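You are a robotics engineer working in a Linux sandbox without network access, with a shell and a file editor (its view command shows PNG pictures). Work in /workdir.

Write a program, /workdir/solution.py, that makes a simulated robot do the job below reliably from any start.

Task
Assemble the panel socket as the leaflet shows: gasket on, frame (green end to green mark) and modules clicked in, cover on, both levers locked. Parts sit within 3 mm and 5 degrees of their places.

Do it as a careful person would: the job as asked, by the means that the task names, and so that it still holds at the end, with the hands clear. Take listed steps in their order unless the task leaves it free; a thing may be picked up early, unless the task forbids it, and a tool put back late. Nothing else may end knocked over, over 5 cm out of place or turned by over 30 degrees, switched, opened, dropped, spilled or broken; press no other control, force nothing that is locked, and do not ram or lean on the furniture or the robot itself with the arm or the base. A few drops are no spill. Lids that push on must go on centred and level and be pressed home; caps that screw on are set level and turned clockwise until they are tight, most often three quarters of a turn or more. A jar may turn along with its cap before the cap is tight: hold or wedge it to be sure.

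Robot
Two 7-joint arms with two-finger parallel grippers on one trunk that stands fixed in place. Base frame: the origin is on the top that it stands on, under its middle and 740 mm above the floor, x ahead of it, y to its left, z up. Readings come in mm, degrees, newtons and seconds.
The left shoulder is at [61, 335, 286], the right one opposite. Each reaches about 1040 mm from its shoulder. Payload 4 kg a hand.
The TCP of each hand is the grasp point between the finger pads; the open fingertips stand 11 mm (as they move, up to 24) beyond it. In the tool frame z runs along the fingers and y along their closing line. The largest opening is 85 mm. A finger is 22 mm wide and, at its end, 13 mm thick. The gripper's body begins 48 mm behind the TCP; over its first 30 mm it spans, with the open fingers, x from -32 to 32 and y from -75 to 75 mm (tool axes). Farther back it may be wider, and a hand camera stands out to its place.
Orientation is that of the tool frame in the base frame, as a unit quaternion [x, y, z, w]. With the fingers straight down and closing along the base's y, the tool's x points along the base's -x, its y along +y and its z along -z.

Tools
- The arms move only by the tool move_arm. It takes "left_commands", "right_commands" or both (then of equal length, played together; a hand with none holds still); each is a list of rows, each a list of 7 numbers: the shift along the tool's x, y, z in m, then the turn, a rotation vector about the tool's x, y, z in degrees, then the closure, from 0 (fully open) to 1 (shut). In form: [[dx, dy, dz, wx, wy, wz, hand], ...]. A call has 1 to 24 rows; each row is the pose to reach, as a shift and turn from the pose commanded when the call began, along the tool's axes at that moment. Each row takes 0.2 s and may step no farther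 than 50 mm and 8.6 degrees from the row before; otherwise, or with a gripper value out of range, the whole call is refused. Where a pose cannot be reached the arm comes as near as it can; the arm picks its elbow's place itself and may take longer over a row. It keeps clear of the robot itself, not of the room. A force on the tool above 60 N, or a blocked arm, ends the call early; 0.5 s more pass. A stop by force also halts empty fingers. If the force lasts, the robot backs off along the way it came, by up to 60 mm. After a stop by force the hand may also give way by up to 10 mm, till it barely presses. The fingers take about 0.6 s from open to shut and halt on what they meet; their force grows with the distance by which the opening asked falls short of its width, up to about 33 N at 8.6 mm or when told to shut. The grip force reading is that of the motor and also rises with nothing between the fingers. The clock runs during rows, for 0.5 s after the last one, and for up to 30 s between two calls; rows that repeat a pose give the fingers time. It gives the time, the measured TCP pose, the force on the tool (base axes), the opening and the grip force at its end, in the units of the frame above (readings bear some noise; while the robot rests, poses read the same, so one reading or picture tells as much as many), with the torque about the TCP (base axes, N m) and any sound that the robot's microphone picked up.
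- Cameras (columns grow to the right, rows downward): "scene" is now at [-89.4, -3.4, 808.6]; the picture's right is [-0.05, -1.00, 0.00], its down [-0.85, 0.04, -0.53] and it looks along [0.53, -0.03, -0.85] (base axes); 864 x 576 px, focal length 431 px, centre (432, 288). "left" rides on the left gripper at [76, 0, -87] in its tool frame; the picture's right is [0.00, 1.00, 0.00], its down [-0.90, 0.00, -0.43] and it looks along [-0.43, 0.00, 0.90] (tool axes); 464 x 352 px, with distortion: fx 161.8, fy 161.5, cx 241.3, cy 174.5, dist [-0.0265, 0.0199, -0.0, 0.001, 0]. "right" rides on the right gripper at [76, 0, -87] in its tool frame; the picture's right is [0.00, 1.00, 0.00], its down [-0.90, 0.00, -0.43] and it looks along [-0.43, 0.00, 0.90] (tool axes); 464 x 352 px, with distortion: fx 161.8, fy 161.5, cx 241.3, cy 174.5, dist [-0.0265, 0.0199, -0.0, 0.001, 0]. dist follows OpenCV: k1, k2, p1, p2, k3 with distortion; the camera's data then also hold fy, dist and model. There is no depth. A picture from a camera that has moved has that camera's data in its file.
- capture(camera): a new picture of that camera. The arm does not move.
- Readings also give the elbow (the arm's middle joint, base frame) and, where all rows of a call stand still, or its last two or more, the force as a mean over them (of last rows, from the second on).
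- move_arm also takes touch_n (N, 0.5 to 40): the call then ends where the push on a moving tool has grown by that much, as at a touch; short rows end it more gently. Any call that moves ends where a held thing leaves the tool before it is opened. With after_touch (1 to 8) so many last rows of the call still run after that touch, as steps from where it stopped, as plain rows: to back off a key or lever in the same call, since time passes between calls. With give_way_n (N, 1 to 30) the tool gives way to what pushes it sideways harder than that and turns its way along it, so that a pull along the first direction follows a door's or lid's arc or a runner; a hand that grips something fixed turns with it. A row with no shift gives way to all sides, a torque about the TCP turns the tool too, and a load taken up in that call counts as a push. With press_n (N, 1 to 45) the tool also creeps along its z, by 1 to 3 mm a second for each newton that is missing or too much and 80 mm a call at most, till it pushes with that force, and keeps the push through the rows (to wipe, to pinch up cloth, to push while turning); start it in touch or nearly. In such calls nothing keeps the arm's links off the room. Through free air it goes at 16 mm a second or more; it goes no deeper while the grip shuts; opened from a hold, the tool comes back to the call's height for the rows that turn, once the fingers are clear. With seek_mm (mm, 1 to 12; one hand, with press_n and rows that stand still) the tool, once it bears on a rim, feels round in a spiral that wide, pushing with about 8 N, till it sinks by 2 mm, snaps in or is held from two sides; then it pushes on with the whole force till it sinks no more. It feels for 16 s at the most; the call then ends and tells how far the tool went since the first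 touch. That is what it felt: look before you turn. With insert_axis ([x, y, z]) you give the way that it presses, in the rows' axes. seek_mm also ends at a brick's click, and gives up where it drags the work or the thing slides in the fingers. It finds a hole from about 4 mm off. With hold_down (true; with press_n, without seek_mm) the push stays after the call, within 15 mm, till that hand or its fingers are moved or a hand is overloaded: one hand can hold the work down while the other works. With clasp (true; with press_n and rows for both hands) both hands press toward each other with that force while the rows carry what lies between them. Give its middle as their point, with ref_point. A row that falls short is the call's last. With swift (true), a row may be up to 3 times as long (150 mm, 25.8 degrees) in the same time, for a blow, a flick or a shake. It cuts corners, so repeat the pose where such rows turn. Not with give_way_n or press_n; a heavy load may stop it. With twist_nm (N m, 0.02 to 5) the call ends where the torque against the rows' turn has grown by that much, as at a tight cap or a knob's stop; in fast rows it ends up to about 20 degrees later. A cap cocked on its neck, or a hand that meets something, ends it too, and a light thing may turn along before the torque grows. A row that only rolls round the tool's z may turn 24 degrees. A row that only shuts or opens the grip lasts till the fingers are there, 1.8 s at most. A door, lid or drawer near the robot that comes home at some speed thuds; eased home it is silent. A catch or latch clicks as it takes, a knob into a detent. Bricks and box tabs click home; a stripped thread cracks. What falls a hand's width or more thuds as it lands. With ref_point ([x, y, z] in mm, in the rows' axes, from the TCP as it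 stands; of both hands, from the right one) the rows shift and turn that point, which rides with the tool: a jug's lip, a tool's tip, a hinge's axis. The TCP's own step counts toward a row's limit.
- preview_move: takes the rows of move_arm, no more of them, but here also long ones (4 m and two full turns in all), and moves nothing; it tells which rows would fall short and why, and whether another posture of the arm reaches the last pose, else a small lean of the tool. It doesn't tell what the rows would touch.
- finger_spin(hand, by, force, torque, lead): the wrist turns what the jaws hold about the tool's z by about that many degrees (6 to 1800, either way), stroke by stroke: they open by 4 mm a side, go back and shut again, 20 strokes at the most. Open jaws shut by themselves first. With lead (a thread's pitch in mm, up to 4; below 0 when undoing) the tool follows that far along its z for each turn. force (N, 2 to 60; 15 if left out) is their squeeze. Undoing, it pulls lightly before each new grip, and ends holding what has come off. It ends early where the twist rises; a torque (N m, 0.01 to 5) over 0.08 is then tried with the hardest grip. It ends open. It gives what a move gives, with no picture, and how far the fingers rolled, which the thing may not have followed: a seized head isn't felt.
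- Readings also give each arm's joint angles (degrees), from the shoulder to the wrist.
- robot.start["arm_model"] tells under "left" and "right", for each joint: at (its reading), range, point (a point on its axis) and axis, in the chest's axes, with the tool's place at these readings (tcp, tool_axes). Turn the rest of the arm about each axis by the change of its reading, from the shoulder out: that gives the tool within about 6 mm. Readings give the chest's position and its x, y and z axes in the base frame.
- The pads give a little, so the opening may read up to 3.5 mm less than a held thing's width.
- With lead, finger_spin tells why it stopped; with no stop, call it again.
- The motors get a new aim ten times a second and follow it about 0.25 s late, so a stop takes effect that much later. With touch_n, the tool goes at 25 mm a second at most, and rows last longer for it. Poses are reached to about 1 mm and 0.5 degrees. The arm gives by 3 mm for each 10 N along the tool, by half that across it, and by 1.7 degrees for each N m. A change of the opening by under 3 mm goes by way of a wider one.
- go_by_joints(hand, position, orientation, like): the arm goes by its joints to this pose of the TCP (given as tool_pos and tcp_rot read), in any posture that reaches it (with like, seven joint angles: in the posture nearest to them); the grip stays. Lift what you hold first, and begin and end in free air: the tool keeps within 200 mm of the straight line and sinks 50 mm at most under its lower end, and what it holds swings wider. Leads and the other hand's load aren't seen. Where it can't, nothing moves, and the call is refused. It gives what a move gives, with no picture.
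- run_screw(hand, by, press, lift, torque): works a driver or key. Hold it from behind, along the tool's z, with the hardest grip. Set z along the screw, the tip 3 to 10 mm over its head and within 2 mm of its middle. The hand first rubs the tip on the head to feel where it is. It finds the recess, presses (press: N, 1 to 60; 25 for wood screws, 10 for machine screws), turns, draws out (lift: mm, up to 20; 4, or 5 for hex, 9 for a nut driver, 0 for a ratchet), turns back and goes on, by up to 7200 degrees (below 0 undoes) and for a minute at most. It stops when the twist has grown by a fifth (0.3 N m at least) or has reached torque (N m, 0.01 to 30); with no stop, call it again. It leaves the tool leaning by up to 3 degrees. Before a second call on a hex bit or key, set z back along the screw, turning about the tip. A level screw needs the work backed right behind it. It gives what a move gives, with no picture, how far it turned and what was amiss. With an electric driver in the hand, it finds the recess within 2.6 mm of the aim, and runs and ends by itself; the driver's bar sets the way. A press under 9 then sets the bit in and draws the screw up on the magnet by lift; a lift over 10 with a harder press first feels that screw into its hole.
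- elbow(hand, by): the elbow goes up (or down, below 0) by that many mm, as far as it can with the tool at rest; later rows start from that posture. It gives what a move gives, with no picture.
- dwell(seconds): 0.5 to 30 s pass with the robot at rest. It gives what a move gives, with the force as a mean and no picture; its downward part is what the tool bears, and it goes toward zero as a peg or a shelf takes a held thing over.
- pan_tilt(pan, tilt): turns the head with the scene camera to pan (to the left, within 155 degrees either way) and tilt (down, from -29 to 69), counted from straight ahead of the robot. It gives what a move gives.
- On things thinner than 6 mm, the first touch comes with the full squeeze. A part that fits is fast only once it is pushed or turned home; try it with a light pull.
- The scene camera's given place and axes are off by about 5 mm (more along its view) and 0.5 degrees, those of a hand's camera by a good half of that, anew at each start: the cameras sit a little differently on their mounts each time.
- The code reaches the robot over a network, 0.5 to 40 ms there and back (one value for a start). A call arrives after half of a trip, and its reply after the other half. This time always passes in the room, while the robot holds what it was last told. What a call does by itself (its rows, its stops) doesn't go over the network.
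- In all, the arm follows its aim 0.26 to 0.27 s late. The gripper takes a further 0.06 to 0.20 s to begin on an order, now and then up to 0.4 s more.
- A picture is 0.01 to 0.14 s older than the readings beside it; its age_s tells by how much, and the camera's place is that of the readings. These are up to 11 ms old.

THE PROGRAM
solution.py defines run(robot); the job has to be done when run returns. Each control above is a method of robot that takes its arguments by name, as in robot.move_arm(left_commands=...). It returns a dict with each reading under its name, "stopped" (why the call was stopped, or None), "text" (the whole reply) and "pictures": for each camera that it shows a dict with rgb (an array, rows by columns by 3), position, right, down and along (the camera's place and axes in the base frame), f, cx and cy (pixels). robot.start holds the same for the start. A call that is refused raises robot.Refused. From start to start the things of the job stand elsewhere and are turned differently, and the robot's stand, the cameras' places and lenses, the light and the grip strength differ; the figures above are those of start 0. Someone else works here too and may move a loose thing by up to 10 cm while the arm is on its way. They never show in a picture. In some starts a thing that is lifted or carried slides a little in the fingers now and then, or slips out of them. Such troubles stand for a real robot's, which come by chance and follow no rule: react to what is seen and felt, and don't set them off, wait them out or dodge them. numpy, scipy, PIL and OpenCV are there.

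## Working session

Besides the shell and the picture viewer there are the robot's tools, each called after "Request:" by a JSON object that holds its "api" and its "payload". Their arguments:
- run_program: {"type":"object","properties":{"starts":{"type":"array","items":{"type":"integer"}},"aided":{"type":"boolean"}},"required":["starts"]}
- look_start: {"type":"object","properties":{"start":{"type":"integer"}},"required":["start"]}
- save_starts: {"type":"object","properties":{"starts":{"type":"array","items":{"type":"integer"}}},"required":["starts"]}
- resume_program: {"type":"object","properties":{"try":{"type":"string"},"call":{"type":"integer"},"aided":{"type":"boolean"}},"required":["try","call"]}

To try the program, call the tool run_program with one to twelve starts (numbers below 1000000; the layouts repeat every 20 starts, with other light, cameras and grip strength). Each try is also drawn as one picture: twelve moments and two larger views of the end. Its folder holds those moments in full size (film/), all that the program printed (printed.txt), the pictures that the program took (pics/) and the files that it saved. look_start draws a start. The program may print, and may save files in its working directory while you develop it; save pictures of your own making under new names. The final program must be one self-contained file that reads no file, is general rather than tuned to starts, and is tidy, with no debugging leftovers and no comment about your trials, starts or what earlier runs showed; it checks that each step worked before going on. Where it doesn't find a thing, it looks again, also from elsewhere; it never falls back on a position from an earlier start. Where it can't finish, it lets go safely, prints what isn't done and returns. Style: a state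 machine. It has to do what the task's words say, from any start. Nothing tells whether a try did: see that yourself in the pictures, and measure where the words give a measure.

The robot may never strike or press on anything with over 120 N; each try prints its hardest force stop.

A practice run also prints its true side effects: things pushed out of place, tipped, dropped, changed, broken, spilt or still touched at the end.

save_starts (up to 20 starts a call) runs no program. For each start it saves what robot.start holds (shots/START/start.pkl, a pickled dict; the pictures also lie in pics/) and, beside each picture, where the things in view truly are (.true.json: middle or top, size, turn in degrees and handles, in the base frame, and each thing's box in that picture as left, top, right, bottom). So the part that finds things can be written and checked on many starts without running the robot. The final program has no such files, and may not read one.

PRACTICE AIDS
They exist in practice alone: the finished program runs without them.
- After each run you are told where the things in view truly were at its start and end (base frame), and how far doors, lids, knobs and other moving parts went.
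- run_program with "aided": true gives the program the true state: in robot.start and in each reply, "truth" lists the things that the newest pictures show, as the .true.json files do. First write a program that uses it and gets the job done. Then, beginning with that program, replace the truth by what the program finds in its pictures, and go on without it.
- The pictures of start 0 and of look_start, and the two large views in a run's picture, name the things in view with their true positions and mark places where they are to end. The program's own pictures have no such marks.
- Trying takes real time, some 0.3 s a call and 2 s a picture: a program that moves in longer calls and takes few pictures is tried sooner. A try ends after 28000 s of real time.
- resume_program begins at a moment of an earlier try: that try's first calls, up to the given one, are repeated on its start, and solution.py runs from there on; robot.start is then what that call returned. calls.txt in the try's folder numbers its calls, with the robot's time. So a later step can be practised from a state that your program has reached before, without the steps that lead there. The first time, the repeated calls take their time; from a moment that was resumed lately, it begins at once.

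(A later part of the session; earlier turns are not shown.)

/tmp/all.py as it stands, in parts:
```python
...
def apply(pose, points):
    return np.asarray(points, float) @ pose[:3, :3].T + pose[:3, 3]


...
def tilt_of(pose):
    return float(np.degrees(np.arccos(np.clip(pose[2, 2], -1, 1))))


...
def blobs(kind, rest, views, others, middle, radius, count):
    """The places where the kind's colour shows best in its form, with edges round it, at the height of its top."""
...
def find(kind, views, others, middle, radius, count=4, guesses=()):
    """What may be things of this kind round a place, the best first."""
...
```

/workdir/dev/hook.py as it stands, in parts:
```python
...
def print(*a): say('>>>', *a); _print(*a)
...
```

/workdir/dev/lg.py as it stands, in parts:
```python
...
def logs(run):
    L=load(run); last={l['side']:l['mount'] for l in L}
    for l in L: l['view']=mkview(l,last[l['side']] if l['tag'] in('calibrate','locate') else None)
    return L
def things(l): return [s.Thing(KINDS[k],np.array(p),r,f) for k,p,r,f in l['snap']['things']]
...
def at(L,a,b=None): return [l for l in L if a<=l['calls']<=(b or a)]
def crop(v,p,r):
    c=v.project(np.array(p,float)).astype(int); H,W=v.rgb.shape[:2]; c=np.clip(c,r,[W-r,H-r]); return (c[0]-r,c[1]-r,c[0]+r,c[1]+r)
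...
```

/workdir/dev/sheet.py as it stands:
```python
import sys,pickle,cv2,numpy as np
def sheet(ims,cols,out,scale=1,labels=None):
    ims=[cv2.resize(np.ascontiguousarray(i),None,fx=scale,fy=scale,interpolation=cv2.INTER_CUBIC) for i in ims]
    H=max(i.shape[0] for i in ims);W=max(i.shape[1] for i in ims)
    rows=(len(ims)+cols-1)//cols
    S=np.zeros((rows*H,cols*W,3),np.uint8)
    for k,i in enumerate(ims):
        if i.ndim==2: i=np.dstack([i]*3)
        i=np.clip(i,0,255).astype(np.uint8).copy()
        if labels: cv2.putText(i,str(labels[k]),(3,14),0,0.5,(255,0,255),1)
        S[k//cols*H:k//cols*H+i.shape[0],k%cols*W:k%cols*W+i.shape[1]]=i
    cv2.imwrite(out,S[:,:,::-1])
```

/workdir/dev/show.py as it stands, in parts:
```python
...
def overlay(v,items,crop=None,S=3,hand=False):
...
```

```bash
cd /workdir && grep -v "fit \|in hand\|down to\|press \|holes" runs/026_start29/dev.txt | cut -c1-200 | head -50; cat > dev/w1.py <<'E'
from lg import *
L=logs('026_start23'); LL=at(L,368,402)
for t in LL[-1]['truth']: 
    if 'white' in t['name']: print(t)
p=[t for t in LL[-1]['truth'] if 'white' in t['name'] and t['centre'][2]>50][0]['centre']
ims=[overlay(l['view'],[],crop(l['view'],p,60),3) for l in LL]
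sheet(ims,4,'dev/v.png',1)
E
python3 dev/w1.py; cat dev/show.py | head -50
```

```text
[30 44s] located [459.   37.6   0. ] r[ -0.    0.  134.9] [0.44, 0.55] [array([-1., -2.])]
[73 106s] socket [459.8  35.7   0. ] r[ -0.    0.  135.1] ['[ 0.5 -1.1  2.2] r[ 0.2  0.1 -0.2]', '[ 1.4 -1.6  1.2] r[-0.1  0.1  0. ]'] gfowbwpyc
[106 149s] survey soc0.44[0 0] lea0.55[-32 419] boa0.52[230  98] sta0.71[-235   30] fra0.60[-59 -84] cov0.78[302 187] gas0.67[230  13] ora0.69[-288  146] yel0.66[-50 117] blu0.56[-150  156] pur0.50[ 1
[106 149s] CHOOSE gasket cpu61
[116 190s]   look gasket 0.86 [230.  14.  16.] tilt0 err[-0.5  0.2 -0.5] tilt0 2
[118 195s]   plan right INSERT cost0.8 g0.6 p0.0 w52.0 open68.0 d7.0 lean0 slide[0. 0. 0.]
[129 210s] DROP gasket 6 11 [66.  4. 96.]
[131 212s] >>> insert: dropped
[134 215s]    recover -> CHOOSE 
[134 215s] CHOOSE gasket cpu65
[157 242s]     found 0.84 t22 err[-0.4  0.  -0.8] tilt22 | 0.00 t90 err[  81.4 -109.8   -2. ] tilt22
[171 287s]     found 0.84 t22 err[-0.4 -0.3 -1. ] tilt22
[171 287s]    search -> ORIENT 
[171 287s]   look gasket 0.84 [134.   8.  38.] tilt22 err[-0.4 -0.3 -1. ] tilt22 3
[173 294s]   plan right INSERT cost0.8 g0.6 p0.0 w52.0 open68.0 d7.0 lean22 slide[0. 0. 0.]
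[193 317s]     move_arm  the force on the tool changed by as much as was asked; the c
[194 320s]     move_arm  it sank and bears again, or is held from two sides; the comm
[194 320s]     seek to 0.0 [-1.9 -1.7  5.9] [-0.6  0. ]
[205 330s]    check -> CHOOSE err[-0.2  0.7 -0.5] tilt0
[205 330s] CHOOSE frame cpu111
[214 339s]   look frame 0.77 [-58. -84.  11.] tilt0 err[ 1.1 -1.  -0. ] tilt0 2
[217 351s]   plan right INSERT cost2.3 g1.0 p1.2 w36.6 open47.6 d8.0 lean0 slide[0. 0. 0.]
[220 354s]     move_arm  the force on the tool changed by as much as was asked; the c
[220 354s] >>> grasp: the fingers met something beside the part
[222 357s]    recover -> CHOOSE 
[222 357s] CHOOSE frame cpu120
[230 365s]   look frame 0.76 [-58. -84.  11.] tilt0 err[ 1.4 -0.8 -0. ] tilt0 2
[232 374s]   plan right INSERT cost2.6 g1.5 p0.7 w36.6 open52.6 d12.0 lean15 slide[0. 0. 0.]
[242 386s] DROP frame 4 8 [-19. -28.  95.]
[244 388s] >>> insert: dropped
[247 392s]    recover -> CHOOSE 
[247 392s] CHOOSE frame cpu126
[271 420s]     found 0.77 t0 err[ 0.3 -1.3 -0. ] tilt0 | 0.25 t168 err[-220.9   -0.9  146.3] tilt0 | 0.11 t6 err[   3.8 -174.7    4.8] tilt0
[289 478s]     found 0.62 t0 err[ 0.8 -1.1 -0. ] tilt0
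[289 478s]    search -> ORIENT 
[289 478s]   look frame 0.62 [-57. -96.  11.] tilt0 err[ 0.8 -1.1 -0. ] tilt0 3
[292 487s]   plan left INSERT cost0.1 g0.0 p0.0 w36.6 open52.6 d8.0 lean0 slide[0. 0. 0.]
[314 516s]     move_arm snap 
[315 517s]   pressed CHECK True
[324 526s]    check -> CHOOSE err[ 0.8 -0.3  0. ] tilt0
[324 526s] CHOOSE orange module cpu203
[337 544s]   look orange module 0.88 [-288.  147.   17.] tilt0 err[ 0.3 -0.5 -0. ] tilt0 2
[340 550s]   plan right INSERT cost0.2 g0.0 p0.0 w30.0 open46.0 d15.0 lean0 slide[0. 0. 0.]
[353 567s] DROP orange module 12 16 [-64.  12. 106.]
[355 569s] >>> insert: dropped
[358 572s]    recover -> CHOOSE 
[358 572s] CHOOSE orange module cpu207
[379 596s]     found 0.88 t90 err[-0.4 -0.4 -0.1] tilt90
[392 641s]     found 0.75 t90 err[-0.2 -0.1 -0. ] tilt90
[392 641s]    search -> ORIENT 
{'name': 'white signal module', 'centre': [566.0, -1.0, 7.0], 'size': [15.0, 30.0, 34.0], 'yaw': 118.0, 'tilt': 90, 'foot_top_z': [0.0, 15.0]}
{'name': 'white signal module', 'centre': [474.0, 22.0, 97.0], 'size': [15.0, 30.0, 34.0], 'yaw': -45.0, 'tilt': 59, 'foot_top_z': [78.0, 116.0]}
import sys; sys.path.insert(0,'/workdir'); sys.path.insert(0,'/workdir/dev')
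import pickle, glob, numpy as np, cv2, types
from sheet import sheet
src=''.join(open(f).read() for f in sorted(glob.glob(__import__('os').environ.get('SRC','/workdir/src')+'/*.py')))
s=types.ModuleType('s'); sys.modules['s']=s; exec(compile(src,'all','exec'),s.__dict__)
open('/tmp/all.py','w').write(src)
class FA:
    pass
ARMS={}
def mkview(l,mount=None,arm=None):
    pic=dict(rgb=l['rgb'] if 'rgb' in l else cv2.imdecode(l['png'],1),f=l['f'][0],fy=l['f'][1],cx=l['c'][0],cy=l['c'][1],dist=l['lens'])
    if l['side']:
        a=arm or FA(); a.pose=l['tool']; a.width=l['width']; a.side=l['side']
        if arm is None: a.mount=l['mount'] if mount is None else mount
        return s.View(pic,a)
    P=l['placed']; pic.update(position=P[:3,3],right=P[:3,0],down=P[:3,1],along=P[:3,2]); return s.View(pic)
def load(run): return pickle.load(open(glob.glob(f'/workdir/runs/{run}*/log.pkl')[0],'rb'))
def overlay(v,items,crop=None,S=3,hand=False):
    x0,y0,x1,y1=crop or (0,0,v.rgb.shape[1],v.rgb.shape[0])
    im=cv2.resize(v.rgb[y0:y1,x0:x1].astype(np.uint8),None,fx=S,fy=S,interpolation=cv2.INTER_CUBIC)
    tr=lambda q:(int(round((q[0]+.5-x0)*S-.5)),int(round((q[1]+.5-y0)*S-.5)))
    for shape,T in items:
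        for q in v.edges_of(shape,T,[])[2]: cv2.circle(im,tr(q),1 if S>2 else 0,(255,0,255),-1)
    if hand:
        for b in v.hand.solids:
            c=s.apply(v.tool,s.surface_points(b,2)); 
            h=cv2.convexHull(np.array([tr(q) for q in np.clip(v.project(c),-500,1000)],np.int32)); cv2.polylines(im,[h],True,(0,255,0),1)
    return im
import truth as TR
def dataset():
    out={}
    for f in sorted(glob.glob('/workdir/runs/01[567]_start*/log.pkl')):
        st=int(f.split('start')[1].split('/')[0]); out[st]=f
    return out
def loadset(st):
    L=pickle.load(open(dataset()[st],'rb'))
    for l in L:
        if l['side']: l['mount']=[m for m in L if m['side']==l['side']][-1]['mount'] if [m for m in L if m['side']==l['side']][-1]['tag']!='cal' else l['mount']
        l['view']=mkview(l)
    x,y,a=TR.socket(st)
    return L,s.flat(round(x/35.355)*35.355,round(y/35.355)*35.355,0,a),TR.things(st)
```

View /workdir/dev/v.png

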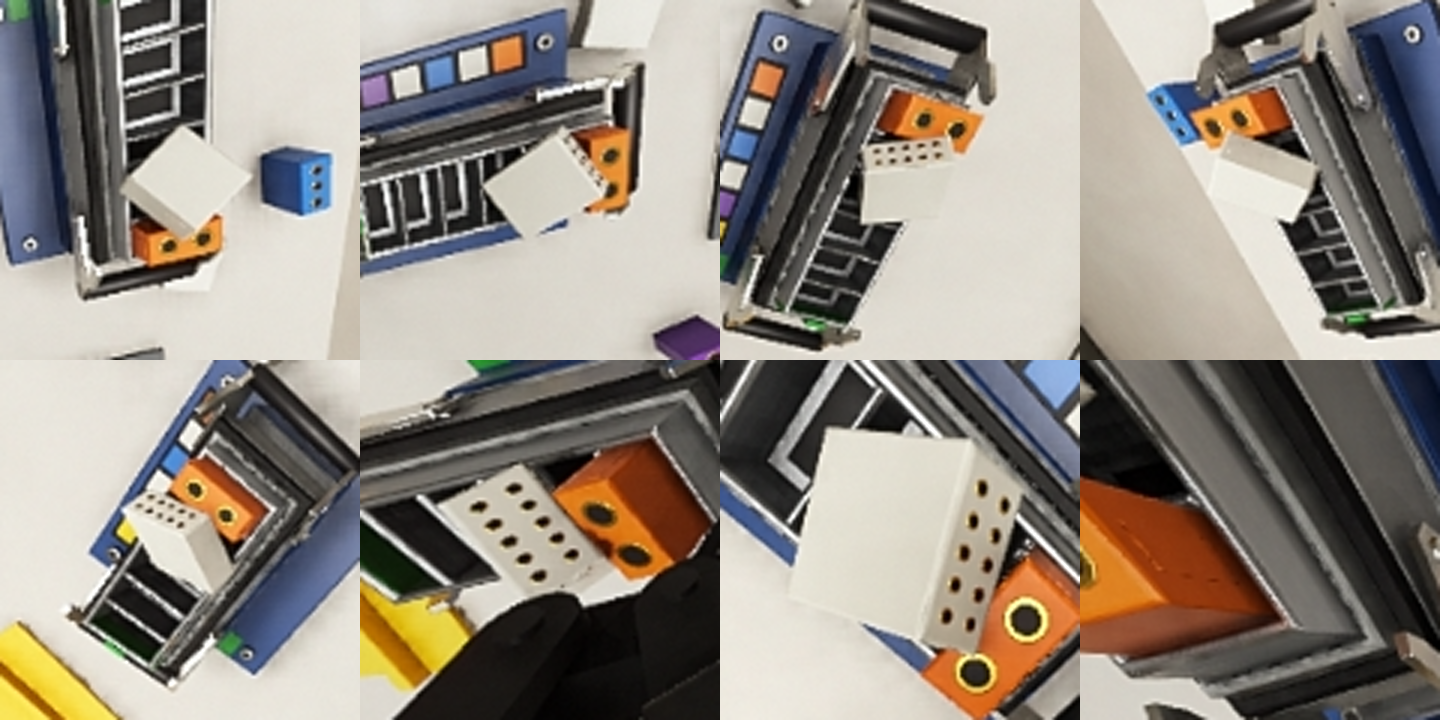

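```bash
cd /workdir && grep -v "fit \|in hand\|down to\|press \|holes\|preview" runs/026_start29/dev.txt | cut -c1-200 | sed -n 51,75p; grep survey runs/026_start29/dev.txt runs/026_start23/dev.txt; cat > dev/w1.py <<'E'
from lg import *
L=logs('026_start29'); 
for l in L:
    if l['tag'] in('survey','search') :
        print(l['calls'],l['tag'],[(t['centre'],t['tilt']) for t in l['truth'] if 'white' in t['name']])
E
python3 dev/w1.py | awk 'NR<8 || NR>30' | head -40
```

```text
[401 657s]   look orange module 0.75 [-104.   48.   15.] tilt90 err[-0.4 -0.2 -0. ] tilt90 5
[404 692s]   plan right SET_DOWN cost2.4 g1.5 p0.0 w15.0 open31.0 d15.0 lean45 slide[0. 0. 0.]
[421 716s]     move_arm  the force on the tool changed by as much as was asked; the c
[423 718s]    set_down -> LOOK 
[431 727s]   look orange module 0.89 [-252.  176.   17.] tilt0 err[-0.6  0.1 -0. ] tilt0 2
[433 731s]   plan right INSERT cost0.1 g0.0 p0.0 w15.0 open31.0 d11.0 lean0 slide[0. 0. 0.]
[449 754s]     move_arm snap it sank and bears again, or is held from two sides; the comm
[449 754s]     seek to -0.6 [-1.2 -1.6  5.3] [-1.2  0.7]
[456 764s]   pressed CHOOSE True
[456 764s] CHOOSE white module cpu291
[464 773s]   look white module 0.82 [108.  81.  17.] tilt0 err[ 0.7  0.5 -0. ] tilt0 2
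[466 778s]   plan right INSERT cost0.2 g0.1 p0.0 w30.0 open46.0 d11.0 lean0 slide[0. 0. 0.]
[485 805s]     move_arm snap 
[486 806s]   pressed CHOOSE True
[486 806s] CHOOSE blue module cpu295
[495 816s]   look blue module 0.66 [-150.  157.   17.] tilt0 err[ 0.2 -0.5 -0. ] tilt0 2
[497 820s]   plan right INSERT cost0.1 g0.1 p0.0 w30.0 open46.0 d11.0 lean0 slide[0. 0. 0.]
[520 852s]     move_arm snap 
[521 852s]   pressed CHOOSE True
[521 852s] CHOOSE white module cpu298
[546 890s]     found 0.64 t86 err[-141.7 -155.2   40.5] tilt0 | 0.22 t131 err[-166.1 -113.9   53.7] tilt0 | 0.08 t0 err[-11.  -21.5  -0. ] tilt0
[561 937s]     found 0.01 t77 err[-152.4 -143.    38.5] tilt0 | 0.01 t51 err[-112.  -113.6  -51.8] tilt0 | 0.01 t90 err[-131.7 -130.1  -76.5] tilt0
[576 955s]     found 0.06 t0 err[-168.1  -93.5  -67. ] tilt0 | 0.02 t133 err[-154.8 -126.3   67.6] tilt0 | 0.01 t15 err[-140.6  -89.2  -47.4] tilt0
[576 955s] >>> search: the white module isn't found
[578 961s]    recover -> CHOOSE 
runs/026_start29/dev.txt:[106 149s] survey soc0.44[0 0] lea0.55[-32 419] boa0.52[230  98] sta0.71[-235   30] fra0.60[-59 -84] cov0.78[302 187] gas0.67[230  13] ora0.69[-288  146] yel0.66[-50 117] blu0.56[-150  156] pur0.50[ 13 190] whi0.65[107  80]
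runs/026_start23/dev.txt:[121 151s] survey soc0.12[0 0] lea0.46[-42 371] boa0.71[256  17] sta0.77[-236   30] fra0.67[-43 100] cov0.79[379  89] gas0.88[234 -65] ora0.83[-128  110] yel0.72[-238  150] blu0.54[ -61 -102] pur0.53[-153  163] whi0.73[-16 -97] whi0.73[-101  -50]
78 survey [([525.0, -31.0, 17.0], 0), ([326.0, 54.0, 17.0], 0)]
83 survey [([525.0, -31.0, 17.0], 0), ([326.0, 54.0, 17.0], 0)]
87 survey [([525.0, -31.0, 17.0], 0), ([326.0, 54.0, 17.0], 0)]
92 survey [([525.0, -31.0, 17.0], 0), ([326.0, 54.0, 17.0], 0)]
101 survey [([525.0, -31.0, 17.0], 0), ([326.0, 54.0, 17.0], 0)]
106 survey [([525.0, -31.0, 17.0], 0), ([326.0, 54.0, 17.0], 0)]
138 search [([525.0, -31.0, 17.0], 0), ([326.0, 54.0, 17.0], 0)]
526 search [([529.0, -26.0, 17.0], 0), ([478.0, 17.0, 84.0], 0)]
530 search [([529.0, -26.0, 17.0], 0), ([478.0, 17.0, 84.0], 0)]
534 search [([529.0, -26.0, 17.0], 0), ([478.0, 17.0, 84.0], 0)]
538 search [([529.0, -26.0, 17.0], 0), ([478.0, 17.0, 84.0], 0)]
546 search [([529.0, -26.0, 17.0], 0), ([478.0, 17.0, 84.0], 0)]
551 search [([529.0, -26.0, 17.0], 0), ([478.0, 17.0, 84.0], 0)]
556 search [([529.0, -26.0, 17.0], 0), ([478.0, 17.0, 84.0], 0)]
561 search [([529.0, -26.0, 17.0], 0), ([478.0, 17.0, 84.0], 0)]
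566 search [([529.0, -26.0, 17.0], 0), ([478.0, 17.0, 84.0], 0)]
571 search [([529.0, -26.0, 17.0], 0), ([478.0, 17.0, 84.0], 0)]
576 search [([529.0, -26.0, 17.0], 0), ([478.0, 17.0, 84.0], 0)]
583 search [([529.0, -26.0, 17.0], 0), ([478.0, 17.0, 84.0], 0)]
587 search [([529.0, -26.0, 17.0], 0), ([478.0, 17.0, 84.0], 0)]
592 search [([529.0, -26.0, 17.0], 0), ([478.0, 17.0, 84.0], 0)]
597 search [([529.0, -26.0, 17.0], 0), ([478.0, 17.0, 84.0], 0)]
606 search [([529.0, -26.0, 17.0], 0), ([478.0, 17.0, 84.0], 0)]
610 search [([529.0, -26.0, 17.0], 0), ([478.0, 17.0, 84.0], 0)]
617 search [([529.0, -26.0, 17.0], 0), ([478.0, 17.0, 84.0], 0)]
621 search [([529.0, -26.0, 17.0], 0), ([478.0, 17.0, 84.0], 0)]
625 search [([529.0, -26.0, 17.0], 0), ([478.0, 17.0, 84.0], 0)]
634 search [([529.0, -26.0, 17.0], 0), ([478.0, 17.0, 84.0], 0)]
641 search [([529.0, -26.0, 17.0], 0), ([478.0, 17.0, 84.0], 0)]
678 search [([529.0, -26.0, 17.0], 0), ([478.0, 17.0, 84.0], 0)]
686 search [([529.0, -26.0, 17.0], 0), ([478.0, 17.0, 84.0], 0)]
691 search [([529.0, -26.0, 17.0], 0), ([478.0, 17.0, 84.0], 0)]
696 search [([529.0, -26.0, 17.0], 0), ([478.0, 17.0, 84.0], 0)]
701 search [([529.0, -26.0, 17.0], 0), ([478.0, 17.0, 84.0], 0)]
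```

```bash
cd /workdir && cat > dev/w1.py <<'E'
from lg import *
L=logs('026_start29'); 
LL=[l for l in L if l['tag']=='survey']+at(L,526,546)+[l for l in L if l['tag']=='calibrate'][:4]
ims=[overlay(l['view'],[],crop(l['view'],(525,-31,17),45),3) for l in LL]
sheet(ims,5,'dev/v.png',1)
V=[l['view'] for l in L if l['tag']=='survey']
l=[l for l in L if l['tag']=='look'][0]; O=[s.ROBOT]+[t.body for t in things(l) if t.kind.colour!='white']
k=s.MODULE_KINDS[-1]; S=things(l)[0].pose
for r in k.rests: print(s.blobs(k,r,V,O,s.apply(S,[0,60,0]),480,16)[:,:2].tolist())
for f in s.find(k,V,O,s.apply(S,[0,60,0]),480,8): print(f.rating,f.middle,s.tilt_of(f.pose))
print([ (t['yaw']) for t in l['truth'] if 'white' in t['name']])
E
python3 dev/w1.py
```

```text
[[328.40270012243457, 54.163223833818186], [550.4027001224346, -248.8367761661818], [283.40270012243457, 45.163223833818186], [397.40270012243457, -98.8367761661818], [577.4027001224346, -281.83677616618183], [364.40270012243457, -260.83677616618183], [436.40270012243457, -65.8367761661818], [298.40270012243457, -191.8367761661818], [550.4027001224346, -278.83677616618183], [154.40270012243457, 156.1632238338182], [301.40270012243457, -101.8367761661818], [439.40270012243457, -194.8367761661818], [166.40270012243457, -29.836776166181814], [484.40270012243457, -179.8367761661818], [595.4027001224346, -239.8367761661818], [424.40270012243457, -155.8367761661818]]
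[[319.40270012243457, 63.163223833818186], [586.4027001224346, -248.8367761661818], [547.4027001224346, -248.8367761661818], [439.40270012243457, -59.836776166181814], [385.40270012243457, -83.8367761661818], [367.40270012243457, -80.8367761661818], [406.40270012243457, -107.8367761661818], [475.40270012243457, -185.8367761661818], [436.40270012243457, -176.8367761661818], [178.40270012243457, -11.836776166181814], [298.40270012243457, -80.8367761661818], [493.40270012243457, -164.8367761661818], [475.40270012243457, -206.8367761661818], [445.40270012243457, -197.8367761661818], [316.40270012243457, -116.8367761661818], [583.4027001224346, -11.836776166181814]]
0.6512867696333876 [327.4  54.6  16.9] 0.020876172210638397
0.054337573290297245 [ 584.5 -247.2    7.5] 90.00000692279598
0.02839355723370697 [176.7  -4.6   6.4] 110.39125756287295
0.020792303010491214 [412.8 -44.2  18.5] 89.9927446867206
0.009243332299263489 [358.  -76.9   7.5] 89.99996358323011
[-12.0, -113.0]
```

View /workdir/dev/v.png

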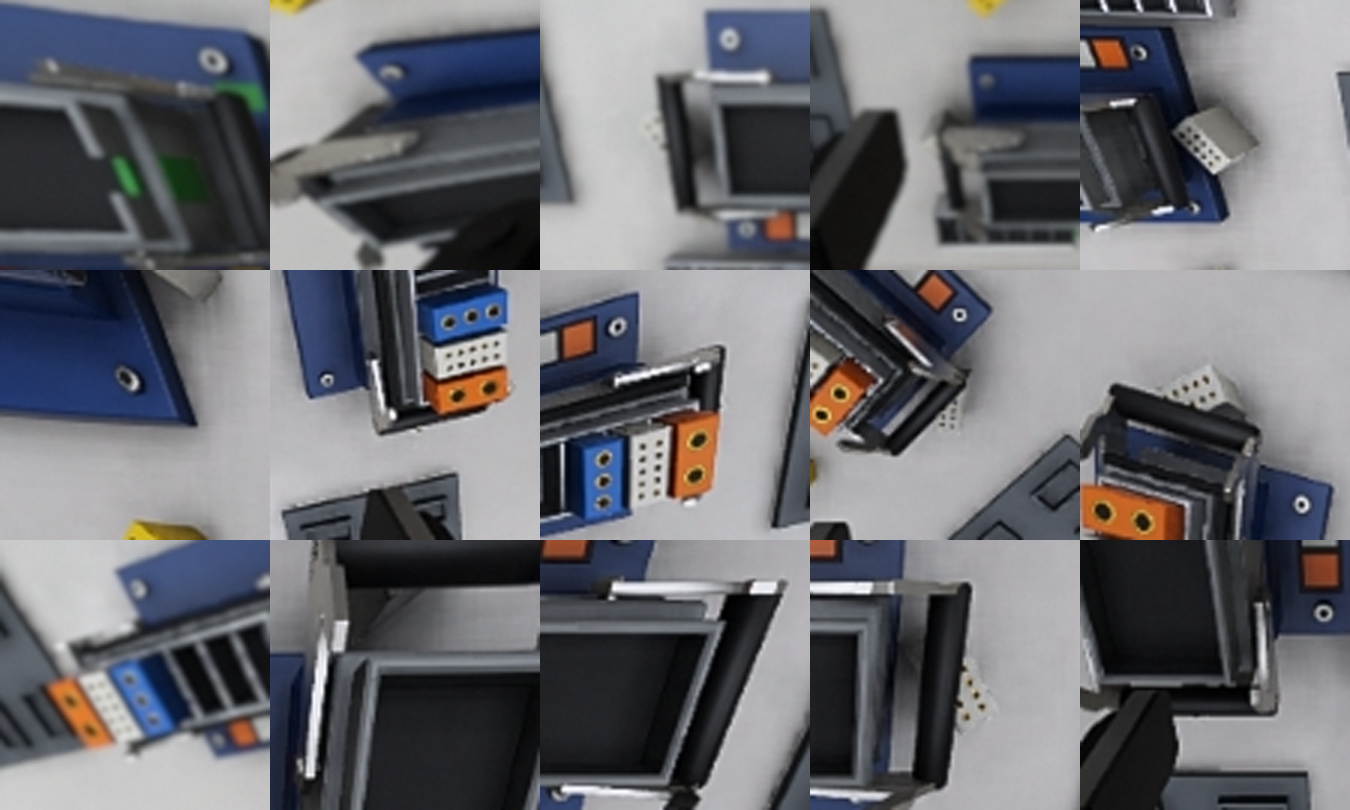

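```bash
cd /workdir && for s in 25 37; do echo "=== $s"; grep -v "fit \|in hand\|down to\|press \|preview\|recover\|CHOOSE\|snap\|pressed" runs/026_start$s/dev.txt | cut -c1-170 | grep -v "look .*tilt0 err\|plan.*INSERT" | head -70; done
```

```text
=== 25
[27 52s] located [527.4 -30.9   0. ] r[  0.    0.  135.3] [0.31, 0.48] [array([ 0., -4.])]
[68 111s] socket [530.3 -35.1   0. ] r[  0.    0.  135.1] ['[ 1.8 -1.6  1.1] r[ 0.2  0.4 -0.1]', '[ 1.1 -2.  -0.6] r[ 0.2 -0.1 -0.1]'] gfowbwpyc
[95 147s] survey soc0.31[0 0] lea0.48[-59 411] boa0.49[258  49] sta0.77[-235   30] fra0.71[ 69 163] cov0.82[320  63] gas0.89[257 -36] ora0.77[-128   35] yel0.76[-151  221
[146 246s] >>> grasp: the frame isn't under the hand
[166 277s] >>> orient: the frame's green end doesn't show
[189 310s]     move_arm thud 
[189 310s] DROP frame 6 35 [  1. 169.  95.]
[191 313s] >>> insert: dropped
[214 338s]     found 0.60 t0 err[-0.7  1.  -0. ] tilt0 | 0.47 t120 err[ 88.3 123.4 140. ] tilt0 | 0.38 t168 err[152.8 131.7 111.9] tilt0
[229 384s]     found 0.73 t0 err[-0.5  1.4 -0. ] tilt0
[229 384s]    search -> ORIENT 
[247 415s]     move_arm  the force on the tool changed by as much as was asked; the c
[248 417s]     seek to -0.3 [-1.5 -2.4  3.6] [-0.8  0. ]
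[314 506s]     move_arm thud 
[314 506s] DROP white module 3 11 [-114.  -11.  120.]
[316 507s] >>> insert: dropped
[341 536s]     found 0.80 t0 err[-0.2 -0.5 -0.1] tilt0 | 0.18 t112 err[-118.1  105.1  117.3] tilt0 | 0.10 t163 err[-126.2  167.1   14.2] tilt0
[354 580s]     found 0.76 t0 err[-0.5 -0.3 -0. ] tilt0
[354 580s]    search -> ORIENT 
[371 606s]     move_arm  the force on the tool changed by as much as was asked; the c
[372 608s]     move_arm  it sank and bears again, or is held from two sides; the comm
[372 608s]     seek to 11.2 [-2.1 -1.5  5.9] [-0.2  0.5]
[432 692s]     move_arm thud 
[432 692s] DROP white module 13 15 [  9.   0. 120.]
[434 694s] >>> insert: dropped
[460 733s]     found 0.81 t90 err[0.2 0.5 0.5] tilt90 | 0.06 t90 err[-14.3  33.1   0.5] tilt90 | 0.00 t90 err[-47.8 123.5 -76.5] tilt0
[473 777s]     found 0.68 t90 err[-0.1 -0.1  0.5] tilt90 | 0.02 t90 err[ 32.7 -15.5   0.4] tilt90
[473 777s]    search -> ORIENT 
[473 777s]     holes [ 0.4 -0.9  0. ] None
[477 786s]     holes [ 0.4 -0.9  0. ] 0.022
[477 786s]     holes [-0.9 -0.4  0. ] None
[481 790s]     holes [-0.9 -0.4  0. ] 0.036
[481 790s]     holes [ 0.9  0.4 -0. ] None
[491 810s]     holes [ 0.9  0.4 -0. ] 0.028
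[491 810s]     holes [-0.4  0.9 -0. ] None
[495 815s]     holes [-0.4  0.9 -0. ] 0.056
[495 815s]   look white module 0.68 [-7. 97.  7.] tilt90 err[-0.2 -0.2  0.4] tilt90 7
[497 848s]   plan right SET_DOWN cost5.9 g0.5 p0.0 w34.0 open50.0 d10.0 lean15 slide[0. 0. 0.]
[510 864s]     move_arm  the force on the tool changed by as much as was asked; the c
[512 866s]    set_down -> LOOK 
[520 874s]     holes [ 0.4 -0.9  0. ] None
[524 880s]     holes [ 0.4 -0.9  0. ] 0.015
[524 880s]     holes [-0.9 -0.4  0. ] None
[532 897s]     holes [-0.9 -0.4  0. ] 0.029
[532 897s]     holes [ 0.9  0.4 -0. ] None
[541 915s]     holes [ 0.9  0.4 -0. ] 0.017
[541 915s]     holes [-0.4  0.9 -0. ] None
[545 920s]     holes [-0.4  0.9 -0. ] 0.058
[545 920s]   look white module 0.58 [  1. 149.   7.] tilt90 err[0.6 0.4 0.4] tilt90 6
[547 943s]   plan right SET_DOWN cost1.9 g1.0 p0.0 w30.0 open46.0 d13.4 lean30 slide[0. 0. 0.]
[561 962s]     move_arm  the force on the tool changed by as much as was asked; the c
[563 965s]    set_down -> LOOK 
[629 1056s]     move_arm  the force on the tool changed by as much as was asked; the c
[630 1064s]     move_arm  it sank and bears again, or is held from two sides; the comm
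[630 1064s]     seek to 9.9 [-1.1 -1.1  7.3] [-0.3  0.1]
[660 1102s]     move_arm thud 
[660 1102s] DROP yellow module 7 13 [-29.  84. 120.]
[662 1104s] >>> insert: dropped
[688 1132s]     found 0.70 t0 err[-0.4 -0.5 -0.1] tilt0 | 0.10 t134 err[-111.   197.8   89.3] tilt0
[701 1175s]     found 0.80 t0 err[-0.4 -0.3 -0.1] tilt0
[701 1175s]    search -> ORIENT 
[727 1213s]     move_arm  it sank and bears again, or is held from two sides; the comm
[727 1213s]     seek to 9.3 [-2.9 -0.5  7.2] [0.2 0.5]
[744 1234s]   look cover 0.92 [320.  63.  30.] tilt9 err[-0.   0.1 -0.5] tilt9 2
[757 1261s] DROP cover 18 27 [ 89.  19. 123.]
[759 1263s] >>> insert: dropped
[786 1292s]     found 0.16 t4 err[ 6.9 -5.4 -4.6] tilt170 | 0.01 t90 err[161.3  59.8   2. ] tilt170 | 0.00 t81 err[188.3   0.2 105.5] tilt170
[798 1336s]     found 0.08 t0 err[ 7.8 -3.5 -0.9] tilt170
[798 1336s] >>> search: the cover isn't found
[826 1367s]     found 0.32 t125 err[  79.7 -409.2   62.6] tilt170 | 0.21 t128 err[-260.1  151.6   97.9] tilt170 | 0.07 t0 err[ 27.7 -16.8  -0.9] tilt170
=== 37
[26 42s] located [530. -36.   0.] r[ -0.    0.  134.9] [0.41, 0.5] [array([-4., -3.])]
[63 97s] socket [530.5 -35.2   0. ] r[ -0.    0.  135.2] ['[-1.4  0.3  0.8] r[ 0.1  0.1 -0.2]', '[ 1.9 -0.5  6.5] r[ 0.1 -0.1  0. ]'] gfowbwpyc
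[90 132s] survey soc0.41[0 0] lea0.50[ 78 420] boa0.66[282  45] sta0.78[-235   30] fra0.68[333  38] cov0.63[104 106] gas0.70[284 -40] ora0.68[-258  238] yel0.67[-14 145] 
[141 225s]   look frame 0.73 [333.  38.  21.] tilt12 err[ 1.5 -0.3 -1.9] tilt12 2
[154 251s] DROP frame 7 13 [110.  13.  89.]
[156 253s] >>> insert: dropped
[179 279s]     found 0.82 t3 err[ 1.3 -1.1 -1.4] tilt3 | 0.14 t107 err[ 111.1 -103.8  111.7] tilt3
[194 324s]     found 0.76 t3 err[ 1.8 -0.7 -1.1] tilt3
[194 324s]    search -> ORIENT 
[194 324s]   look frame 0.76 [171.  17.  13.] tilt3 err[ 1.8 -0.7 -1.1] tilt3 3
[250 401s] DROP orange module 2 13 [-233.  213.   74.]
[252 403s] >>> insert: dropped
[277 432s]     found 0.79 t0 err[-0.3  0.1 -0.1] tilt0
[291 477s]     found 0.82 t0 err[-0.4  0.  -0. ] tilt0
[291 477s]    search -> ORIENT 
[312 508s]     seek to -0.5 [-1.3 -1.7  5.7] [-0.6  0.6]
[512 778s] DROP cover 6 20 [ 76.  78. 120.]
[514 779s] >>> insert: dropped
[538 808s]     found 0.35 t17 err[-111.3 -196.6  121.7] tilt165 | 0.16 t0 err[-6.2 -4.5 -6.9] tilt165
[555 853s]     found 0.12 t17 err[-120.2 -219.5  121.5] tilt165
[569 870s]     found 0.11 t8 err[-6.8 -1.1  1.6] tilt165
[569 870s] >>> search: the cover isn't found
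[596 900s] >>> search: the left arm has no way to its home
[620 930s]     found 0.30 t67 err[-122.3 -180.6  146.3] tilt165 | 0.29 t76 err[ -92.  -230.1   45.4] tilt165 | 0.21 t6 err[-9.3  7.2  8.3] tilt165
[632 971s]     found 0.13 t66 err[-139.4 -170.4  147.3] tilt165
[644 986s]     found 
[656 1002s]     found 0.12 t0 err[-6.8  6.2  4.1] tilt165
[656 1002s] >>> search: the cover isn't found
[688 1043s]     found 0.51 t126 err[ -47.7 -124.3  126.6] tilt165 | 0.36 t56 err[-119.8 -128.6   52.5] tilt165 | 0.33 t53 err[  17.7 -225.9   87.8] tilt165
[701 1087s]     found 0.02 t133 err[ -61.9 -149.1  143.8] tilt165
[715 1102s]     found 0.04 t72 err[-138.3 -148.7   38.4] tilt165
[727 1119s]     found 0.03 t58 err[ -19.6 -230.5   93.5] tilt165
[727 1119s] >>> search: the cover isn't found
[732 1128s] >>> Not done: cover, lever at the green end, lever at the plain end
[732 1128s] >>> troubles 4 moves 0 cpu344 370 MB
```

```bash
cd /workdir && cat > dev/w1.py <<'E'
from lg import *
ims=[]
for run,a,b in (('026_start25',760,798),('026_start37',515,569)):
    L=logs(run); LL=at(L,a,b); t=[t for t in LL[0]['truth'] if 'cover' in t['name']][0]; print(t)
    LL=LL[:5]+LL[-3:]
    ims+=[overlay(l['view'],[],crop(l['view'],t['centre'],88),2) for l in LL]
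sheet(ims,4,'dev/v.png',1)
E
python3 dev/w1.py
```

```text
{'name': 'socket cover', 'centre': [413.0, 98.0, 24.0], 'size': [124.0, 64.0, 41.0], 'yaw': 44.0, 'tilt': 170, 'foot_top_z': [-1.0, 50.0]}
{'name': 'socket cover', 'centre': [414.0, 2.0, 26.0], 'size': [124.0, 64.0, 41.0], 'yaw': -109.0, 'tilt': 165, 'foot_top_z': [-2.0, 54.0]}
```

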